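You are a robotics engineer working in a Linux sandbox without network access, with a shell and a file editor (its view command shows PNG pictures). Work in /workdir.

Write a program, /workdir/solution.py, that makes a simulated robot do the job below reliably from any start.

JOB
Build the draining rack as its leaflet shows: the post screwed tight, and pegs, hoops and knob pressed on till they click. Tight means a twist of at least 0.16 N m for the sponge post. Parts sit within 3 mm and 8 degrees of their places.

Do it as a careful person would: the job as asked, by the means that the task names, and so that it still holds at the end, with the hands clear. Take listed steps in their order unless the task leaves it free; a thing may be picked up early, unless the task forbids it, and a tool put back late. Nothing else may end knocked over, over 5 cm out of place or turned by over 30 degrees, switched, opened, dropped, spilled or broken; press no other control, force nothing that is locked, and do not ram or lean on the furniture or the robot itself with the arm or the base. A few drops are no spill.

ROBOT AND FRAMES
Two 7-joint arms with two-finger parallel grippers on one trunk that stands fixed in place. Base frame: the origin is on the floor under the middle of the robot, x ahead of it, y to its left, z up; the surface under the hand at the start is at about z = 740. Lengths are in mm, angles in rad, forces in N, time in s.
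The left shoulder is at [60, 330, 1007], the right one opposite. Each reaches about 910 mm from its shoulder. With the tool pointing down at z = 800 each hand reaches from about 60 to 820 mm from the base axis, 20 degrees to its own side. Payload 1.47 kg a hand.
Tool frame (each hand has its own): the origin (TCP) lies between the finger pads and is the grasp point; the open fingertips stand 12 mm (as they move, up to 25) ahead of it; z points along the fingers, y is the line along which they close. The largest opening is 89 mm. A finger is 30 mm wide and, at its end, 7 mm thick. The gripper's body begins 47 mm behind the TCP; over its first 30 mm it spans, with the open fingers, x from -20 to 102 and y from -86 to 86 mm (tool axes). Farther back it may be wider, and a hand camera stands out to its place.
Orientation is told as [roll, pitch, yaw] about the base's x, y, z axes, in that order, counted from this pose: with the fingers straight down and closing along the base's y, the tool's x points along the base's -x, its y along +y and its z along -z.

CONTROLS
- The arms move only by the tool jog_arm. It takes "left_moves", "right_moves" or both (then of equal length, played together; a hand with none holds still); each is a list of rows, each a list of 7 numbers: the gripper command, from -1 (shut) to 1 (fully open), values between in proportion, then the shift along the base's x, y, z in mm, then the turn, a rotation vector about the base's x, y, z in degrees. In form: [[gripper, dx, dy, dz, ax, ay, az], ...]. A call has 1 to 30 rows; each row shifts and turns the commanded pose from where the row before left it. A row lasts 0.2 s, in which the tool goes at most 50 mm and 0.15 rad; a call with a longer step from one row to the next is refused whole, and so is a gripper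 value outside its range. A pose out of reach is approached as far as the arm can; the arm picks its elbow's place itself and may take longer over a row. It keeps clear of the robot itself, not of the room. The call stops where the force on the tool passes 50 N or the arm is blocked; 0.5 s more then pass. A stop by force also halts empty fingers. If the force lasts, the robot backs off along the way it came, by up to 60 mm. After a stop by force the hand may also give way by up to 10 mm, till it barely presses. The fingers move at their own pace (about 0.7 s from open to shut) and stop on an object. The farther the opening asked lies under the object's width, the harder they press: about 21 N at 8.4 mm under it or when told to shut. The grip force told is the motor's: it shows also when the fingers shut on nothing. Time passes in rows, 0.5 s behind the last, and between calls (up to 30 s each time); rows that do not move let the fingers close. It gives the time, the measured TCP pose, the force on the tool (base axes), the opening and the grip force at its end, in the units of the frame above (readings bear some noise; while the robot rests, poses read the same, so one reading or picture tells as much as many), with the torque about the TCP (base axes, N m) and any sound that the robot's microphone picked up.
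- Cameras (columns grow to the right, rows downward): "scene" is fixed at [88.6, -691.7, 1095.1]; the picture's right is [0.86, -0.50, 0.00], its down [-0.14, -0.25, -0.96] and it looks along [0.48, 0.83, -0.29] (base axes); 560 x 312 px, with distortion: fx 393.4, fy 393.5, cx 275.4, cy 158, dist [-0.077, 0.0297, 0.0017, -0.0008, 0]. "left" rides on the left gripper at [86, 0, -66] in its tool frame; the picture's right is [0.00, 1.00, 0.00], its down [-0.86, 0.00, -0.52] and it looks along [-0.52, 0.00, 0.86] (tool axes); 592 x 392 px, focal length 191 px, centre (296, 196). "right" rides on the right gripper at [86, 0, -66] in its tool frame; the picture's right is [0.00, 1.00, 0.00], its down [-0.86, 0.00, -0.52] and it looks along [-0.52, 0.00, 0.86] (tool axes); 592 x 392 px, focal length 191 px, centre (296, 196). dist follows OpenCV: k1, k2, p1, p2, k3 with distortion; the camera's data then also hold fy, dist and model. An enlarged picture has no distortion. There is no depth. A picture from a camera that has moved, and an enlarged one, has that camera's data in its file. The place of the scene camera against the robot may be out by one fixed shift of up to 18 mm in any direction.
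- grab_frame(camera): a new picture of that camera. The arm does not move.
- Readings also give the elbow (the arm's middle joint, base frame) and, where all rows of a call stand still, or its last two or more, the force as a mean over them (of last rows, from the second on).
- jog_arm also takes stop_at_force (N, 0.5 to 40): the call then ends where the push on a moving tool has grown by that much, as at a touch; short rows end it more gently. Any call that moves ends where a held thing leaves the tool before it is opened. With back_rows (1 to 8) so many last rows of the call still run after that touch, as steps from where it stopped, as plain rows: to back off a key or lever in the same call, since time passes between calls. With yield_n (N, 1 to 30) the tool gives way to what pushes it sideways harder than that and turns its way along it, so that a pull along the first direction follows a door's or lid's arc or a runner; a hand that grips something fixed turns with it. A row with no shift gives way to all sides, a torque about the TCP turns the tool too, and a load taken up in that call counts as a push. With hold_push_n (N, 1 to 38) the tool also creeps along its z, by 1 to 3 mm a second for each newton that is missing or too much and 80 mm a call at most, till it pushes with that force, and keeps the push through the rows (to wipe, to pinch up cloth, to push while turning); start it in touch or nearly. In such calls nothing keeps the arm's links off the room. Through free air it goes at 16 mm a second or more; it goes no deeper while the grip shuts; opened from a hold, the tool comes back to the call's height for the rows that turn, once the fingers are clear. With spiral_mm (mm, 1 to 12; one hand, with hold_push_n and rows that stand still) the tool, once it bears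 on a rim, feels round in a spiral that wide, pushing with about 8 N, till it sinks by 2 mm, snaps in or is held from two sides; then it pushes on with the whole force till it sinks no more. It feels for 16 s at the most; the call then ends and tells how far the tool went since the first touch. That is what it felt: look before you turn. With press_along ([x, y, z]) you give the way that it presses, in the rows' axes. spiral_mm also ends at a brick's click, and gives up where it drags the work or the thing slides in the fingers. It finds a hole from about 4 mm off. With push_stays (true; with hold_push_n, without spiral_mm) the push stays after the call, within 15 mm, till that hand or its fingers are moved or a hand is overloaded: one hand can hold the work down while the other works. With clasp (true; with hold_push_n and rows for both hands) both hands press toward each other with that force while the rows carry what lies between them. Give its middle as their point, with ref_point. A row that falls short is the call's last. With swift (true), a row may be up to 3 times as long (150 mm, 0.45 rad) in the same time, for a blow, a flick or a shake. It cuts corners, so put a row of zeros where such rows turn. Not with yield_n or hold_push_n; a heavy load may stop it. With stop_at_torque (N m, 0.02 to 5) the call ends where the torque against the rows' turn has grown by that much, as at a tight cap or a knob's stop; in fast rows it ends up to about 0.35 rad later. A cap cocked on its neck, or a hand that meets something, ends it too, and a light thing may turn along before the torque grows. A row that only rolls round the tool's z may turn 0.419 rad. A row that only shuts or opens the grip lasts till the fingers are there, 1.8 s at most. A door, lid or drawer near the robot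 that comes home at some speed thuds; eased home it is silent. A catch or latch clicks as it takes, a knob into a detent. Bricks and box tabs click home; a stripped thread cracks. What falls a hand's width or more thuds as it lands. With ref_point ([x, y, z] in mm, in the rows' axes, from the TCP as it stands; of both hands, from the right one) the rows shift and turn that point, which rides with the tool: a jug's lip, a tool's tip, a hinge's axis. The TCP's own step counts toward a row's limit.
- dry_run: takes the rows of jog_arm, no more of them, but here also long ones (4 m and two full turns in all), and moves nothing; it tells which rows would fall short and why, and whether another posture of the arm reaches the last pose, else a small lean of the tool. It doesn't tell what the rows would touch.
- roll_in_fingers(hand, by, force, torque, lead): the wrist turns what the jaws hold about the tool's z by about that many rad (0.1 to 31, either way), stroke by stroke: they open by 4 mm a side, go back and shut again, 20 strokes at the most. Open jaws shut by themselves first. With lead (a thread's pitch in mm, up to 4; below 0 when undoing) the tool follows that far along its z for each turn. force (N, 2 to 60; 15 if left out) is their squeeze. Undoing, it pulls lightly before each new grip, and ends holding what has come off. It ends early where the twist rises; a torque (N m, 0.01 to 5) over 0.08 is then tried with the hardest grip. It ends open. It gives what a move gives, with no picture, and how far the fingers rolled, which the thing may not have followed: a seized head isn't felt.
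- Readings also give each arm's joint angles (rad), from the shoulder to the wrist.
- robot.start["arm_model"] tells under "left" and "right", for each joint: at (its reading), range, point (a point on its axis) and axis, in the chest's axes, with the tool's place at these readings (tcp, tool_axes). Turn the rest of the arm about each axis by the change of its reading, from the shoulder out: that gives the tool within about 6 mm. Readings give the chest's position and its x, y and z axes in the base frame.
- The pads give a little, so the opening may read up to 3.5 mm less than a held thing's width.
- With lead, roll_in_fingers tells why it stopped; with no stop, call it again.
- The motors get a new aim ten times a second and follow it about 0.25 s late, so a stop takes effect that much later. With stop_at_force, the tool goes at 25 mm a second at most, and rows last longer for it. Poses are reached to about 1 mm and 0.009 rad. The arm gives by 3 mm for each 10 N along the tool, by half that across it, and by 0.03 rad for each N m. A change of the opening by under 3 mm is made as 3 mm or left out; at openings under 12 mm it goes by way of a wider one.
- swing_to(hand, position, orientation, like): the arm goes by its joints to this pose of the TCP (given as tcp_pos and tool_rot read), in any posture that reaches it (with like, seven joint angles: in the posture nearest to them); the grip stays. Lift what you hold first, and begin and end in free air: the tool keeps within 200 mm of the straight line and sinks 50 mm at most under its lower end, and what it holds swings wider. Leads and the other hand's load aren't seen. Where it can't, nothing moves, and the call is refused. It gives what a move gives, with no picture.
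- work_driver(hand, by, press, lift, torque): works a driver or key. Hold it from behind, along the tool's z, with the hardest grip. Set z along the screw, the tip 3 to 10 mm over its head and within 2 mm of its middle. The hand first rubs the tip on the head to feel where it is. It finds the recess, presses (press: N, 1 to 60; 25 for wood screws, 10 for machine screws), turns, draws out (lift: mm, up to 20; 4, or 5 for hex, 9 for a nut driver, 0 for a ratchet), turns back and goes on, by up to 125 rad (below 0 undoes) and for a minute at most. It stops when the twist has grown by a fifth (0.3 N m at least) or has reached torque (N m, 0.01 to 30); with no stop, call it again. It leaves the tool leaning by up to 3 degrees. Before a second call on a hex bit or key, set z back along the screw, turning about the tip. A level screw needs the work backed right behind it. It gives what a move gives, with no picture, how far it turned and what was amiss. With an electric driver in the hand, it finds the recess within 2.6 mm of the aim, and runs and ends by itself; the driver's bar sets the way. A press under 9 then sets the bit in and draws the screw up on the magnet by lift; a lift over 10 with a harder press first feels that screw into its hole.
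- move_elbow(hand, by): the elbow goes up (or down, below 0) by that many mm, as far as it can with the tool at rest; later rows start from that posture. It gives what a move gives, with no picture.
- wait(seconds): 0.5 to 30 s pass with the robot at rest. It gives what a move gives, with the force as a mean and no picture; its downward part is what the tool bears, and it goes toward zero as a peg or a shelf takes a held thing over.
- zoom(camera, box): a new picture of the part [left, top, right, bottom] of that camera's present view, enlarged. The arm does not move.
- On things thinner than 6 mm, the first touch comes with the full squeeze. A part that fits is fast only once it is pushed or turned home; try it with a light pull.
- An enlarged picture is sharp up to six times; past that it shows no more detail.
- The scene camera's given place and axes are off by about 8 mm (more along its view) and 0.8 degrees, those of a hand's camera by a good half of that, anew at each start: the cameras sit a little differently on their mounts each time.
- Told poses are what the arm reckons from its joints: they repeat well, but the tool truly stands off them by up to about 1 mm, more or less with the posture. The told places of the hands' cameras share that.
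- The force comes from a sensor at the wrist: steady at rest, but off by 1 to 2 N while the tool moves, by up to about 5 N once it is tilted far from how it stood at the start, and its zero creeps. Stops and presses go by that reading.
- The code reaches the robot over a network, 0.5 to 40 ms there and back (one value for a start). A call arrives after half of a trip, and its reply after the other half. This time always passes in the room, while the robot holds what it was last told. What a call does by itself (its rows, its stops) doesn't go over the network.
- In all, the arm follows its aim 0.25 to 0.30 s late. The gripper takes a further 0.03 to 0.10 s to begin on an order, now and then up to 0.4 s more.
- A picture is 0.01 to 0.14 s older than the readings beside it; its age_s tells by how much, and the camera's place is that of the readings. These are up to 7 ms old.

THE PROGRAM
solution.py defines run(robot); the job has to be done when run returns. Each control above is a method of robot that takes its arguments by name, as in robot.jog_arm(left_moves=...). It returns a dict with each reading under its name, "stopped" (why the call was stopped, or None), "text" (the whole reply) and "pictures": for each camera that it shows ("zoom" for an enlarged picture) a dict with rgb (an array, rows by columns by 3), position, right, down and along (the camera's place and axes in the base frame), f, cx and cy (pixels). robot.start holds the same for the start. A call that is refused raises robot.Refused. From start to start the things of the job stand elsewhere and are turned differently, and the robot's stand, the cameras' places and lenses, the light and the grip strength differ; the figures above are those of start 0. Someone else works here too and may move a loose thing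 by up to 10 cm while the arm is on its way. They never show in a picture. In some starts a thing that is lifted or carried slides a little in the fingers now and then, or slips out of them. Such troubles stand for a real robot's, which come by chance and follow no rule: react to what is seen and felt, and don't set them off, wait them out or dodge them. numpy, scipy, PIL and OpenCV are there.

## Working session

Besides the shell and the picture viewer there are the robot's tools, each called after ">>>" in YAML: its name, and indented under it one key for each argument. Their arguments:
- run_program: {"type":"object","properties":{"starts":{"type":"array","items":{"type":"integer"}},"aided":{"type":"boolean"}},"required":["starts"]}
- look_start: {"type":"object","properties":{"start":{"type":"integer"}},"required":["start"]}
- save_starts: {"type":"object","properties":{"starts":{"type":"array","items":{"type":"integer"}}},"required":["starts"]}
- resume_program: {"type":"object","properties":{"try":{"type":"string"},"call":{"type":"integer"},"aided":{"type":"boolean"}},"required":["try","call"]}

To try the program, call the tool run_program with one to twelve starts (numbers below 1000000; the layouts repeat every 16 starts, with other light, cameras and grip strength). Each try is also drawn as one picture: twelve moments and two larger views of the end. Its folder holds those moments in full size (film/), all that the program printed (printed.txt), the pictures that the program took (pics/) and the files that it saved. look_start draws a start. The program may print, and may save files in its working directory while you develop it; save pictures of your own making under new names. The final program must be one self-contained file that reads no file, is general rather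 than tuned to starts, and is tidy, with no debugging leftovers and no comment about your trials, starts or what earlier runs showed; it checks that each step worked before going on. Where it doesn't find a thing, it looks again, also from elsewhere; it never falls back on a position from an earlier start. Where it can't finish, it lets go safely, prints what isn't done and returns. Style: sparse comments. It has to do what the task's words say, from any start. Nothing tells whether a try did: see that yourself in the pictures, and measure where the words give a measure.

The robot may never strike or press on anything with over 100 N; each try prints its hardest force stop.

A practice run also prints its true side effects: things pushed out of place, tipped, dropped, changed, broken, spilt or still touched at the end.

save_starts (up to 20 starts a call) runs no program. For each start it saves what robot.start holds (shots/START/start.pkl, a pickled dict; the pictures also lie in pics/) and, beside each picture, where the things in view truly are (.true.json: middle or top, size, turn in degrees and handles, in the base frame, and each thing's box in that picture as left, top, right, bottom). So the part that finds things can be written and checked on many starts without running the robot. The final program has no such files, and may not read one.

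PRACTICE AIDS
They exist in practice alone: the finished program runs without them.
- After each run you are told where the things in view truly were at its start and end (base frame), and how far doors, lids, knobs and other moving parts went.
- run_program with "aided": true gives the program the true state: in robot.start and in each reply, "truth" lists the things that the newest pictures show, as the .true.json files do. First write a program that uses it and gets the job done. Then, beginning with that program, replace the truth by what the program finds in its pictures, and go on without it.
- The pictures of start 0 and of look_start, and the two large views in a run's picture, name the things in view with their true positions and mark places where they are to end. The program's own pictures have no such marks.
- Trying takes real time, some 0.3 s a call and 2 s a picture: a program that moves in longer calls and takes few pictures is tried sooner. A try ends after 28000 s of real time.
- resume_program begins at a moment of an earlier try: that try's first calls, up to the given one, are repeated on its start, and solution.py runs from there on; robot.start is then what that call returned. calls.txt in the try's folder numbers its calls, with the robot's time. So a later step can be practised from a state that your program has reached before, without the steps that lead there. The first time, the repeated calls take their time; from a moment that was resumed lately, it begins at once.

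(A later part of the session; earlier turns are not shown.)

```bash
cd /workdir; cat src/g_plan.py src/f_terrain.py
```

```text
# ---------------------------------------------------------------- ways to hold and to move a part

PAD = 15.5
STILL, BACK = np.eye(4), shift(z=-15)


@dataclass(eq=False)
class Grip:
    pose: np.ndarray        # of the tool, in the part's frame
    centre: np.ndarray      # between the pads: x along them, y across them, z along the part
    width: float
    price: float
    fits: bool              # whether the part can be fitted in this grip
    skew: float = 0.0       # degrees by which the shutting fingers have to swing the part round
    play: float = 14.0      # how much wider than the part the fingers open

    @property
    def gap(self):
        return self.width + self.play

    def on(self, poses):
        return about((poses @ self.centre)[..., :3, 3], self.skew) @ poses @ self.pose


def make_grip(lean, corner, out, height, width, heading=0, side=1, price=0.0, fits=True):
    """The tool leans by lean from the part's axis; the pads' upper (1) or lower (-1) corner is at this height and this far out from it."""
    pose = (turn(Z, heading) @ shift(out, 0, height) @ turn(Y, -lean) @ frame(np.diag([side, -side, -1]), 0)
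            @ shift(-side * corner * PAD, 0, -fingertip(width)))
    centre = turn(Z, heading) @ shift(z=height - corner * 5)
    return Grip(pose, centre, width, price + 0.008 * min(lean, 45) + 0.15 * (side < 0), fits)


def from_above(height, width, headings=(0,), leans=(0, 15, 30, 45), **more):
    return [make_grip(lean, -1, -PAD * (1 - 0.85 * lean / 45) * np.cos(np.radians(lean)), height, width, heading, side, **more)
            for lean in leans for side in ((1, -1) if lean else (1,)) for heading in headings]


def from_aside(middle, bite, width, leans, headings=(0,), **more):
    """Grips on a lying part: the pads meet it about a middle height and reach down past its axis by bite."""
    grips = []
    for lean in leans:
        corner = 1 if lean <= 90 else -1
        slope = np.tan(np.radians(min(lean, 180 - lean, 89)))
        height = middle + corner * min(PAD, bite * (slope - 1 / slope) / 2)
        grips += [make_grip(lean, corner, bite, height, width, heading, side, **more) for heading in headings for side in (1, -1)]
    return grips


def hoop_grips():
    """On the bar and a little way into one bend, so that the hoop can't swing; a lying hoop is taken by a leg."""
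    grips = [make_grip(lean, -1, 0.32 * lean - 25.5, 66 - 0.3 * lean, 5.7, 90, side) for lean in (0, 15, 30, 45) for side in (1, -1)]
    grips.append(make_grip(0, -1, -5.5, 66, 5.7, 90))
    for grip in grips:
        grip.centre = turn(Z, 90) @ shift(z=75)
    legs = from_aside(44, 4, 5.7, (45, 60, 90), range(-30, 31, 15), fits=False)
    return grips + carried(legs, shift(y=35)) + carried(legs, shift(y=-35))


def carried(grips, pose):
    return [replace(grip, pose=pose @ grip.pose, centre=pose @ grip.centre, fits=False) for grip in grips]


def skewed(grips, *plays):
    return [replace(grip, skew=side * skew, play=play, price=grip.price + skew / 20, fits=False)
            for grip in grips for skew, play in zip((22, 45), plays) for side in (-1, 1)]


def shallow(*places):
    """Grips with just the fingertips, at places (height, width) along a part that lies among other things."""
    return [grip for middle, width in places for grip in from_aside(middle, 2.5, width, (55, 90, 125), price=1.5, fits=False)]


def tumbling(kind, width):
    """Grips with which a short part is turned a quarter, from either end to its side or back."""
    grips = [make_grip(lean, -1, min(width / 2 - 0.3 - 2 * PAD * np.cos(np.radians(lean)), -3), 0.3, width, side=side, price=0.5, fits=False)
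             for lean, side in ((54, 1), (36, -1))]
    return grips + carried(grips, kind.overturn)


GRIPS = {
    PEG: from_aside(45, 7, 13.4, (45, 55, 65, 75)) + from_aside(45, 7, 13.4, (30, 90, 110, 135, 150), fits=False)
    + skewed(from_aside(50, 7, 13.4, (55, 70, 120, 135)), 26, 63) + from_above(38, 13.6) + shallow((8, 26.4), (34, 14), (58, 12.8)),
    TIP: from_above(3, 18.5) + from_aside(11, 7, 18.5, (60, 75)) + from_aside(9, 7, 18.5, (90, 120), fits=False)
    + tumbling(TIP, 18.5) + shallow((9, 18.5)) + from_above(10, 18.5, leans=(0, 30), price=1.5),
    HOOP: hoop_grips(),
    POST: from_above(54, 12.7, leans=(0,)) + from_above(54, 12.7, leans=(15, 30), fits=False) + shallow((33, 17.7), (70, 12.7))
    + from_aside(44, 9, 17.7, (30, 45, 55, 65, 75, 90, 110, 135, 150), fits=False) + skewed(from_aside(45, 9, 17.7, (45, 65, 120, 140)), 36, 62),
    DISH: from_above(3, 60) + tumbling(DISH, 60) + from_above(8, 60, leans=(0, 30), price=1.5),
    HANGER: from_above(2.5, 46.8, range(0, 60, 15), (0, 15, 30)) + tumbling(HANGER, 46.8),
    KNOB: from_above(8, 21, leans=(0, 15, 30)) + tumbling(KNOB, 21) + shallow((10, 21)),
    BEAKER: from_above(55, 58) + from_aside(60, 10, 58, (45, 60)) + from_aside(25, 10, 58, (90, 120, 135), fits=False),
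    DIVIDER: from_above(81, 15.5, range(0, 90, 15), (0, 15, 30)) + from_aside(98, 11, 15.5, (30, 45, 55), fits=False)
    + from_aside(94, 6, 15.5, (75, 90), fits=False),
}
FOOT_GRIPS = from_above(6.5, 30, leans=(32, 40))
FINGERTIPS = np.array([make_grip(lean, -1, -2 if lean else -PAD, 0, 0).pose for lean in (0, 15, 30)])


def alike(kind, pose):
    """The poses in which a part of this kind looks as it does in the given one."""
    count = kind.folds or 24
    return pose @ turn(Z, np.arange(count) * 360 / count)


def pinches(kind, count, dice):
    """Random lines along which a part can be pinched, across its round pieces or from end to end: frames (y along it) and width."""
    for solid in kind.solids:
        rings = solid.reshape(2, -1, 3)
        start, end = rings.mean(1)
        length, radius = norm(end - start), norm(rings - rings.mean(1, keepdims=True), axis=2).mean()
        if len(solid) > 8 and length > 6:
            axes = frame(Rotation.align_vectors([end - start], [Z])[0].as_matrix(), start) @ turn(Z, dice.uniform(0, 360, count))
            yield axes @ shifts(np.outer(dice.uniform(2, length - 2, count), Z)), 2 * radius
    if kind.ends and kind.height < 25:
        places = np.outer(dice.uniform(0, np.max(kind.solids[0][:, 0]) - 3, count), X) + kind.height / 2 * Z
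        yield turn(Z, dice.uniform(0, 360, count)) @ shifts(places) @ turn(X, 90), kind.height


class Planner:
    def __init__(self, arms):
        self.arms, self.failed = arms, []

    def costs(self, arm, poses, openings, terrain, cant=1.0):
        """What it costs to bring the hand to each of these tool poses; cant limits how far its jaws may be from level."""
        cost = np.full(len(poses), np.inf)
        lean = angle_between(poses[:, :3, 2], -Z)
        able = np.flatnonzero((lean < 77) & (abs(poses[:, 2, 1]) < cant) & (norm(arm.wrist(poses) - arm.pivots[0], axis=1) < STRETCH + 10))
        if len(able):
            cost[able] = terrain.crowding(arm, poses[able], openings) + (lean[able] / 70) ** 4
        for other, pose in self.failed:
            cost += 2 * (other is arm) * (norm((poses - pose)[:, :3, 3], axis=1) < 110) * (norm(turn_between(pose, poses), axis=1) < 0.3)
        return cost

    def best(self, arms, tools, openings, terrain, *stages):
        """The arm and the tool pose, out of some, for which all stages of a motion come cheapest."""
        tools = tools.reshape(-1, 4, 4)
        costs = np.tile(angle_between(tools[:, :3, 2], -Z) / 20, (len(arms), 1))
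        for arm, cost in zip(arms, costs):
            for stage in stages:
                cost += self.costs(arm, stage @ tools, openings, terrain)
                if np.isfinite(cost).any():
                    cost[np.isfinite(cost)] += arm.strain(stage @ tools[np.isfinite(cost)], terrain)
        if not np.isfinite(costs).any():
            raise NoRoom("there is no room for the hand")
        side, index = np.unravel_index(costs.argmin(), costs.shape)
        return arms[side], tools[index]

    def options(self, kind, poses, terrain, ways):
        """For each of a part's poses and each way (arm, grip) to hold it: the least cost, and the tool's pose for it."""
        variants = np.array([alike(kind, pose) for pose in poses])
        tools = np.array([np.concatenate([grip.on(variants[:1]), variants[1:] @ grip.pose]) for _, grip in ways])
        cost = np.array([self.costs(arm, tool.reshape(-1, 4, 4), (grip.width, grip.gap), terrain, 0.15).reshape(tool.shape[:2])
                         for (arm, grip), tool in zip(ways, tools)])
        for arm in self.arms:
            chosen = np.isfinite(cost) & np.array([other is arm for other, _ in ways])[:, None, None]
            if chosen.any():
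                cost[chosen] += arm.strain(tools[chosen], terrain)
        best = cost.argmin(2)[..., None, None, None]
        return cost.min(2).T, np.swapaxes(np.take_along_axis(tools, best, 2)[:, :, 0], 0, 1)

    def plan(self, part, terrain, busy, seat=None, rests=()):
        """The first move on the cheapest way to a part's seat, by way of rests on the table if need be; without a seat, to a rest."""
        ways = [(arm, grip) for arm in self.arms for grip in GRIPS[part.kind]
                if grip.fits or len(rests) and not (grip.skew and part.astray)]
        cost, tools = self.options(part.kind, [part.pose, *rests] + [seat] * (seat is not None), terrain, ways)
        togo = np.zeros(len(cost) - 1)
        if seat is not None:
            cost[-1, [not grip.fits for _, grip in ways]] = togo[:-1] = np.inf
        legs = cost[:, None] + cost[None, 1:] + [2 + grip.price + 0.3 * (arm is not busy) for arm, grip in ways]
        leg = legs.min(2)
        for _ in range(3):
            togo = np.minimum(togo, (leg[1:] + togo).min(1))
        stop = np.argmin(leg[0] + togo)
        way = legs[0, stop].argmin()
        arm, grip = ways[way]
        return Move(leg[0, stop] + togo[stop], part, arm, grip, tools[0, way], tools[stop + 1, way] @ inv(grip.pose), stop == len(rests))

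    def improvise(self, part, terrain):
        """The best of many random grips for lifting a part out of a tight place, if any of them fits."""
        dice, points, moves = np.random.default_rng(len(self.failed)), skin(part.solids, 2 + part.kind.height / 30), []
        count = 60000 // (len(part.kind.solids) + 1)
        for centres, width in pinches(part.kind, count, dice):
            centres = part.pose @ centres @ turn(Y, dice.uniform(0, 360, count))
            out, bite, tip = dice.uniform(-13, 13, count), dice.uniform(2.5, 10, count), fingertip(width)
            tools, openings = centres @ shifts(np.c_[out, 0 * out, bite - tip]), (round(width), round(width + 8))
            price = 0.02 * norm(centres[:, :3, 3] - part.middle, axis=1) - 0.15 * bite + 0.03 * abs(out) + 3 * abs(tools[:, 2, 1])
            for arm in self.arms:
                cost = price + self.costs(arm, tools, openings, terrain, 0.6)
                best = np.argsort(cost)[:min(300, np.isfinite(cost).sum())]
                x, y, z = np.moveaxis(apply(inv(tools[best]), points), -1, 0)
                best = best[~((abs(x) < PAD + 2) & (z < tip + 1.5) & (abs(y) > width / 2 + 1.2) | (z < -34)).any(1)]
                if len(best):
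                    cost = cost[best] + terrain.crowding(arm, tools[best] @ BACK, openings) + arm.strain(tools[best], terrain)
                    tool, centre = tools[best[cost.argmin()]], centres[best[cost.argmin()]]
                    grip = Grip(inv(part.pose) @ tool, inv(part.pose) @ centre, width, 0, False, play=8)
                    moves.append(Move(cost.min(), part, arm, grip, tool, None, False))
        return min((move for move in moves if np.isfinite(move.cost)), key=lambda move: move.cost, default=None)

    def stroke(self, part, terrain, ground):
        """How the shut fingertips can rake a part towards more room, if they can: the arm, its first pose and the way."""
        dice, count, top = np.random.default_rng(len(self.failed)), 30000, np.vstack(part.solids)[:, 2].max()
        ways = np.arange(0, 71, 5)[:, None, None] * spin(np.outer(np.arange(24) * np.pi / 12, Z))[:, 0]
        points = apply(part.pose, core(part.kind))
        stuck = (ground.depth((points + ways[:, :, None])[..., None, :], 0) > 2).mean(2)
        gain = terrain.room(part.middle + ways, top + 15) - 0.1 * ways[..., 0]
        gain = np.where(np.maximum.accumulate(stuck) < stuck[0] + 0.04, gain - gain[0], 0)
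        pick = dice.integers(24, size=count)
        ways, gain = ways[gain.argmax(0), np.arange(24)][pick], gain.max(0)[pick]
        rear = ((part.middle - points) @ unit(ways).T).max(0)
        behind, down = dice.uniform(0.4 * rear, rear + 10), dice.uniform(2, 16, count)
        tools = join(np.c_[np.zeros((count, 3)), dice.uniform(-1.1, 1.1, (count, 2)), dice.uniform(-np.pi, np.pi, count)])
        corners = apply(tools, box((-14.5, 14.5), (-6, 6), [fingertip(0)]))
        tools[:, :3, 3] = part.middle * (1, 1, 0) + np.outer(top - down, Z) - unit(ways) * behind[:, None]
        tools[:, :3, 3] -= corners[np.arange(count), corners[..., 2].argmin(1)]
        ways, strokes = ways + unit(ways) * np.maximum(behind - rear, 0)[:, None], []
        for arm in self.arms:
            cost = np.where(gain > 5, -0.25 * gain - 0.4 * down, np.inf)
            for share in np.linspace(0, 1, 5):
                free = np.isfinite(cost)
                cost[free] += self.costs(arm, shifts(share * ways[free]) @ tools[free], (0,), terrain) / 3
            best = np.argsort(cost)[:min(100, np.isfinite(cost).sum())]
            if len(best):
                cost = cost[best] + arm.strain(tools[best], terrain) + arm.strain(shifts(ways[best]) @ tools[best], terrain)
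                strokes.append((cost.min(), arm, tools[best[cost.argmin()]], ways[best[cost.argmin()]]))
        return min((stroke for stroke in strokes if np.isfinite(stroke[0])), key=lambda stroke: stroke[0], default=[None])[1:]


@dataclass(eq=False)
class Move:
    cost: float
    part: Part
    arm: Arm
    grip: Grip
    pick: np.ndarray        # the tool's pose for taking the part
    goal: np.ndarray        # the part's pose at the end; None if any free place will do
    final: bool             # whether that is its seat
# ---------------------------------------------------------------- what is in the way

MAP_LOW, MAP_HIGH, MAP_STEP = np.array([200.0, -760.0]), np.array([1000.0, 760.0]), 2.0
MARGINS = (2, 5, 9, 15, 22)


def clutter_map(views, parts, front):
    """Heights of the things that are no part of the job: the space that no view shows to be empty."""
    solids = [solid for part in parts for solid in part.solids]
    filled, weight = volume(views, "thing", MAP_LOW, MAP_HIGH, 32, [view.hand() | view.cover(solids, 3) for view in views])
    full = np.uint8((filled > 0.8) & (weight > 1.5))
    layer, heights = cv2.morphologyEx(full[:5].min(0), cv2.MORPH_OPEN, np.ones((4, 4), np.uint8)), np.zeros_like(full[0])
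    for level, cells in enumerate(full):
        layer = cv2.morphologyEx(cells, cv2.MORPH_OPEN, np.ones((3, 3), np.uint8)) & cv2.dilate(layer, disc(1))
        heights[layer > 0] = (level + 1) * CELL
    heights = cv2.resize(heights, None, fx=CELL / MAP_STEP, fy=CELL / MAP_STEP, interpolation=cv2.INTER_NEAREST)
    heights[:max(0, int((front - MAP_LOW[0]) / MAP_STEP))] = 0
    return heights * (Terrain(0 * heights, parts).grown[15] == 0)


def skin(solids, spacing):
    """Points spread over the faces of some solids."""
    points = []
    for solid in solids:
        for corners in solid[ConvexHull(solid).simplices]:
            count = int(norm(corners - corners[[1, 2, 0]], axis=1).max() / spacing * 1.5) + 1
            i, j = np.triu_indices(count + 1)
            points.append(np.c_[i, j - i, count - j] @ corners / count)
    points = np.vstack(points)
    points = points[np.argsort(-norm(points - points.mean(0), axis=1))]
    return points[np.unique(np.round(points / spacing), axis=0, return_index=True)[1]]


@lru_cache(None)
def hand_skin(*openings):
    """Points on the fingers and on the rest of the hand, at these openings."""
    return (skin([s for opening in openings for s in finger_solids(opening)], 4),
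            skin(gripper_solids(max(openings))[4:] + WRIST, 11))


class Terrain:
    """A map of heights above the table."""

    def __init__(self, clutter, parts):
        solids = [solid for part in parts for solid in (placed(part.pose, RELIEF) if part.kind is BASE else part.solids)]
        top = np.zeros_like(clutter)
        for solid in sorted(solids, key=lambda s: s[:, 2].max()):
            corners = np.int32(np.round((solid[:, :2] - MAP_LOW)[:, ::-1] / MAP_STEP * 8))
            cv2.fillConvexPoly(top, cv2.convexHull(corners), int(np.clip(round(solid[:, 2].max() - TABLE), 0, 255)), shift=3)
        self.top = np.maximum(top, clutter)
        self.grown = {margin: cv2.dilate(self.top, disc(margin / MAP_STEP)) for margin in (0, *MARGINS)}
        self.grown["wrist"] = cv2.dilate(self.grown[22], np.ones((43, 43), np.uint8))

    def cells(self, points):
        cells = np.int32((points[..., :2] - MAP_LOW) / MAP_STEP + 0.5).clip(0, np.array(self.top.shape) - 1)
        return cells[..., 0], cells[..., 1]

    def depth(self, points, margin):
        """How far the deepest point lies under the top of whatever is within the margin of it."""
        return (self.grown[margin][self.cells(points)] + (TABLE - points[..., 2])).max(-1)

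    def room(self, points, level):
        """How far each point is from whatever rises above a level, up to a hand's width."""
        return np.minimum(cv2.distanceTransform(np.uint8(self.top < level - TABLE), cv2.DIST_L2, 3)[self.cells(points)] * MAP_STEP, 80)

    def crowding(self, arm, poses, openings):
        """A cost for each tool pose that grows as the room around the hand shrinks; infinite if it would touch."""
        cost = np.where(self.depth(arm.wrist(poses)[:, None], "wrist") < -52, 0, np.inf)
        for near, wide, price, step in ((2, 5, np.inf, 12), *zip(MARGINS, MARGINS[1:], (np.inf, 2.0, 0.6, 0.25), (1,) * 4)):
            free = np.isfinite(cost)
            fingers, body = (apply(poses[free], points[::step]) for points in hand_skin(*openings))
            cost[free] += np.where((self.depth(fingers, near) > -0.5) | (self.depth(body, wide) > -near - 2), price, 0)
        return cost

    def free_spots(self, area, near, count, avoid=()):
        """Places within the hull of some points that have room around them and are far from some others, the best first."""
        inside = cv2.fillConvexPoly(np.zeros_like(self.top), cv2.convexHull(np.int32((area - MAP_LOW)[:, ::-1] / MAP_STEP)), 1)
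        room = cv2.distanceTransform(np.uint8(self.top == 0) & cv2.dilate(inside, disc(20)), cv2.DIST_L2, 3) * MAP_STEP
        places = np.moveaxis(np.indices(room.shape), 0, -1) * MAP_STEP + MAP_LOW
        for spot in avoid:
            room = np.minimum(room, np.maximum(norm(places - spot[:2], axis=2) / 2.5, 1))
        score = np.minimum(room, 80) - 0.05 * norm(places - near, axis=2)
        spots = []
        for _ in range(count):
            spots.append(places[np.unravel_index(score.argmax(), score.shape)])
            score[norm(places - spots[-1], axis=2) < 90] = -np.inf
        return spots
```

```bash
cd /workdir; cat src/a_math.py src/b_shapes.py
```

```text
"""Builds the draining rack. Lengths are in mm; poses are 4x4 matrices in the robot's base frame."""
from contextlib import suppress
from dataclasses import dataclass, replace
from functools import lru_cache

import cv2
import numpy as np
from scipy.spatial import ConvexHull
from scipy.spatial.transform import Rotation

TABLE = 740.0
X, Y, Z = np.eye(3)
DOWN = np.diag([-1.0, 1.0, -1.0])
inv = np.linalg.inv
norm = np.linalg.norm


class Trouble(Exception):
    """A step did not work out."""


class NoRoom(Trouble):
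    """The hand can't get to a place."""


# ---------------------------------------------------------------- poses

def frame(rotation, position):
    rotation = np.asarray(rotation, float)
    pose = np.zeros(rotation.shape[:-2] + (4, 4))
    pose[..., :3, :3], pose[..., :3, 3], pose[..., 3, 3] = rotation, position, 1
    return pose


def shift(x=0.0, y=0.0, z=0.0):
    return frame(np.eye(3), (x, y, z))


def shifts(places):
    return frame(np.broadcast_to(np.eye(3), np.shape(places) + (3,)), places)


def spin(vector):
    return Rotation.from_rotvec(vector).as_matrix()


def turn(axis, degrees):
    return frame(spin(np.multiply.outer(np.radians(degrees), axis)), 0)


def about(point, degrees):
    """A turn about the upright line through a point."""
    return shifts(point) @ turn(Z, degrees) @ inv(shifts(point))


def nudge(six):
    return frame(spin(six[3:]), six[:3])


def apply(pose, points):
    return points @ np.swapaxes(pose[..., :3, :3], -1, -2) + (pose[..., None, :3, 3] if np.ndim(points) > 1 else pose[..., :3, 3])


def unit(vector):
    return vector / np.maximum(norm(vector, axis=-1, keepdims=True), 1e-9)


def turn_between(a, b):
    return Rotation.from_matrix(b[..., :3, :3] @ np.swapaxes(a[..., :3, :3], -1, -2)).as_rotvec()


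def angle_between(a, b):
    return np.degrees(np.arccos(np.clip(np.sum(a * b, -1), -1, 1)))


def wrap(angle, period=2 * np.pi):
    return (angle + period / 2) % period - period / 2


def split(pose):
    """A tool pose as position, lean from straight down (two numbers) and twist."""
    along = pose[..., :3, 2]
    axis = np.cross(-Z, along)
    lean = unit(axis) * np.arctan2(norm(axis, axis=-1), -along[..., 2])[..., None]
    rest = spin(-lean) @ pose[..., :3, :3] @ DOWN
    twist = np.arctan2(rest[..., 1, 0], rest[..., 0, 0])
    return np.concatenate([pose[..., :3, 3], lean[..., :2], twist[..., None]], -1)


def join(six):
    flat = np.reshape(six, (-1, 6))
    rotation = spin(flat[:, 3:] * [1, 1, 0]) @ spin(flat[:, 3:] * Z) @ DOWN
    return frame(rotation, flat[:, :3]).reshape(np.shape(six)[:-1] + (4, 4))


# ---------------------------------------------------------------- shapes: lists of convex solids, each given by its corners

def lathe(bottom, top, radius, top_radius=None, x=0.0, y=0.0, sides=36):
    angles = np.arange(sides) * 2 * np.pi / sides
    ring = np.c_[np.cos(angles), np.sin(angles), np.zeros(sides)] * (1 + (np.pi / sides) ** 2 / 3)
    return np.vstack([ring * radius + (x, y, bottom), ring * (top_radius or radius) + (x, y, top)])


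def box(xs, ys, zs):
    return np.array([(x, y, z) for x in xs for y in ys for z in zs], float)


def rod(start, end, radius):
    along = unit(np.subtract(end, start, dtype=float))
    across = unit(np.cross(along, X if abs(along[0]) < 0.9 else Y))
    pose = frame(np.array([across, np.cross(along, across), along]).T, start)
    return apply(pose, lathe(0, norm(np.subtract(end, start)), radius, sides=20))


def placed(pose, solids):
    return [apply(pose, solid) for solid in solids]


def fingertip(opening):
    return np.sqrt(55 ** 2 - (35.47 - (89 - opening) / 2) ** 2) - 30.04


def finger_solids(opening):
    tip, inner = fingertip(opening) - 0.55, opening / 2 + 0.4
    pad = [(side * (12.85 + 2.7 * np.cos(a)), z + way * 2.7 * np.sin(a))
           for side in (-1, 1) for way, z in ((1, tip - 2.7), (-1, tip - 36.3)) for a in np.linspace(0, np.pi / 2, 4)]
    return ([np.array([(x, side * y, z) for x, z in pad for y in (inner, inner + 6.6)]) for side in (-1, 1)]
            + [box((-7.6, 7.6), (side * (inner + 2), side * (inner + 13.4)), (tip - 36, tip - 11)) for side in (-1, 1)])


def gripper_solids(opening):
    """The fingers, their links and, last, the body."""
    tip, inner = fingertip(opening), opening / 2
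    links = [np.vstack([box((-18, 18), (side * (inner + 3), side * (inner + 25)), [tip - 42]),
                        box((-18, 18), (side * 15, side * (inner + 46)), (tip - 66, tip - 86))]) for side in (-1, 1)]
    return finger_solids(opening) + links + [np.vstack([box((-22, 22), (-51, 51), [-42]), box((-37, 37), (-51, 51), (-85, -150))])]


WRIST = [box((78, 106), (-14, 14), (-94, -62)), rod((92, 0, -78), (37, 0, -122), 8), box((-56, -33), (-20, 20), (-117, -80)),
         lathe(-290, -150, 46, sides=16)]

PEG_STUDS = [(x, 57) for x in (-118, -72, -26, 20)]
HOOP_STUDS = [(x, -25) for x in (-118, -84, -50, -16)]
POST_STUD, RING = (94, 51), (94, -37)
FLOOR = 12.0
TRAY = box((-139, 139), (-81, 81), (0, 16))
STUD_TOPS = ([lathe(23.3, 23.4, 5, None, x, y, 24) for x, y in PEG_STUDS]
             + [lathe(21.9, 22, 4, None, x, y + side, 24) for x, y in HOOP_STUDS for side in (-35, 35)])
RING_TOP = [lathe(21.1, 21.2, 33.5, None, *RING, 60)]
RELIEF = ([box((-139, 139), (-81, 81), (0, FLOOR))] + STUD_TOPS + RING_TOP + [lathe(FLOOR, 26, 6, None, *POST_STUD)]
          + [box((side * 135, side * 139), (-81, 81), (0, 16)) for side in (-1, 1)]
          + [box((-139, 139), (side * 77, side * 81), (0, 16)) for side in (-1, 1)])
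LEAFLET_LEAN = np.radians(29)


def hoop_solids():
    arch = [(0, 13.25 + 21.75 * np.cos(a), 52.85 + 21.75 * np.sin(a)) for a in np.linspace(0, np.pi / 2, 5)]
    line = [(0, 35, 15), *arch, *[(0, -y, z) for _, y, z in arch[::-1]], (0, -35, 15)]
    return ([lathe(0, 16.1, 9.5, y=y) for y in (-35, 35)] + [box((-5.9, 5.9), (-35, 35), (2, 13.8))]
            + [rod(a, b, 2.85) for a, b in zip(line, line[1:])])


def six_pins():
    return [lathe(8.3, 13.2, 2.7, None, 18.9 * np.cos(a), 18.9 * np.sin(a), 16) for a in np.arange(6) * np.pi / 3]


def vanes(bottom, top):
    return [apply(turn(Z, angle), box((-23.6, 23.6), (-1, 1), (bottom, top))) for angle in (-45, 45)]


def mouth(height, radius):
    return [lathe(height, height + 0.1, radius)], height, 1.7


@dataclass(eq=False)
class Kind:
    """A kind of part. Its frame lies in the middle of its underside, z up as it is fitted."""
    name: str
    colour: str
    solids: list
    tilts: tuple            # how it can rest on the table: degrees about its y axis, the usual way first
    folds: int = 0          # how many turns about z look alike; 0 if it is round
    marks: list = None      # details that show its turn
    ends: tuple = None      # what tells its ends apart: details, the height of their end and the contrast that shows them
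    faces: tuple = ()       # flat faces that shine

    @property
    def height(self):
        return np.vstack(self.solids)[:, 2].max()

    @property
    def overturn(self):
        return shift(z=self.height) @ turn(Y, 180)

    def rest(self, tilt):
        corners = apply(turn(Y, tilt), np.vstack(self.solids))
        return shift(-(corners[:, 0].min() + corners[:, 0].max()) / 2, 0, TABLE - corners[:, 2].min()) @ turn(Y, tilt)

    def turns(self, tilt, step):
        if tilt % 180:
            return np.arange(0, 360, step)
        return np.arange(0, 360 / self.folds, step) if self.folds else np.zeros(1)


BASE = Kind("base", "grey", [TRAY], (0,), 2)
PEG = Kind("cup peg", "green", [lathe(0, 15.4, 13.2), lathe(15.4, 70, 7.3, 5.9), lathe(70, 81.2, 4)], (96.1, 0))
TIP = Kind("peg tip", "red", [lathe(0, 14.6, 9.2), lathe(14.6, 18.5, 9.2, 6.9)], (0, 90, 180), ends=mouth(0, 4.4))
HOOP = Kind("plate hoop", "blue", hoop_solids(), (0, 95.6), 2)
POST = Kind("sponge post", "steel", [lathe(0, 17, 14.9), lathe(17, 50, 8.9), lathe(50, 91, 6.4), lathe(91, 111.5, 3.9)],
            (96.9, 0), faces=(lathe(16.7, 16.8, 14.9), lathe(91, 91.1, 5.35), lathe(112, 112.1, 2.7)))
DISH = Kind("sponge dish", "orange", [lathe(0, 15, 30, sides=60)], (0, 90, 180), ends=mouth(15, 27))
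HANGER = Kind("brush hanger", "yellow", [lathe(0, 8.3, 23.3, sides=60), *six_pins()], (0, 90, 180), 6, six_pins(), (six_pins(), 13.2, 2.4))
KNOB = Kind("knob", "black", [lathe(0, 19.3, 10.4)], (0, 90, 180), ends=mouth(0, 4.2))
BEAKER = Kind("cutlery beaker", "blue", [lathe(0, 79.3, 29, 28.8, sides=60)], (0, 90, 180), ends=mouth(79.3, 26.5))
DIVIDER = Kind("cutlery divider", "green", [lathe(0, 4.6, 24.7, sides=60), *vanes(4.6, 74.5), lathe(74.5, 96.2, 7.7)],
               (0, 95.7), 4, vanes(73.5, 74.5))
LEAFLET = Kind("leaflet", "white", [box((z * np.tan(LEAFLET_LEAN) - 4, 190), (-212, 212), (0, z + 12)) for z in range(0, 250, 12)], (0,))
KIT = {BEAKER: 1, DIVIDER: 1, HOOP: 4, PEG: 4, TIP: 4, DISH: 1, HANGER: 1, KNOB: 1, POST: 1}


@dataclass(eq=False)
class Seat:
    """A part's place on the base."""
    kind: Kind
    pose: np.ndarray
    entry: float            # how far above its place the part meets the rack
    click: bool = False


STEPS = ([Seat(PEG, shift(x, y, FLOOR), 11.5, True) for x, y in PEG_STUDS]
         + [Seat(TIP, shift(x, y, 83), 11) for x, y in PEG_STUDS]
         + [Seat(HOOP, shift(x, y, FLOOR), 10, True) for x, y in HOOP_STUDS]
         + [Seat(POST, shift(*POST_STUD, FLOOR), 12), Seat(DISH, shift(*POST_STUD, 62), 62),
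            Seat(HANGER, shift(*POST_STUD, 104), 20), Seat(KNOB, shift(*POST_STUD, 113), 11, True),
            Seat(BEAKER, shift(*RING, FLOOR), 9.2), Seat(DIVIDER, shift(*RING, 16) @ turn(Z, 45), 76)])


@dataclass(eq=False)
class Part:
    kind: Kind
    pose: np.ndarray
    askew: bool = False     # it leans on something, so it may lie anyhow

    @property
    def astray(self):
        """Whether it lies anywhere but flat on the bare table."""
        return self.askew or np.vstack(self.solids)[:, 2].min() > TABLE + 3

    @property
    def solids(self):
        return placed(self.pose, self.kind.solids)

    @property
    def middle(self):
        corners = np.vstack(self.solids)
        return (corners.min(0) + corners.max(0)) / 2
```

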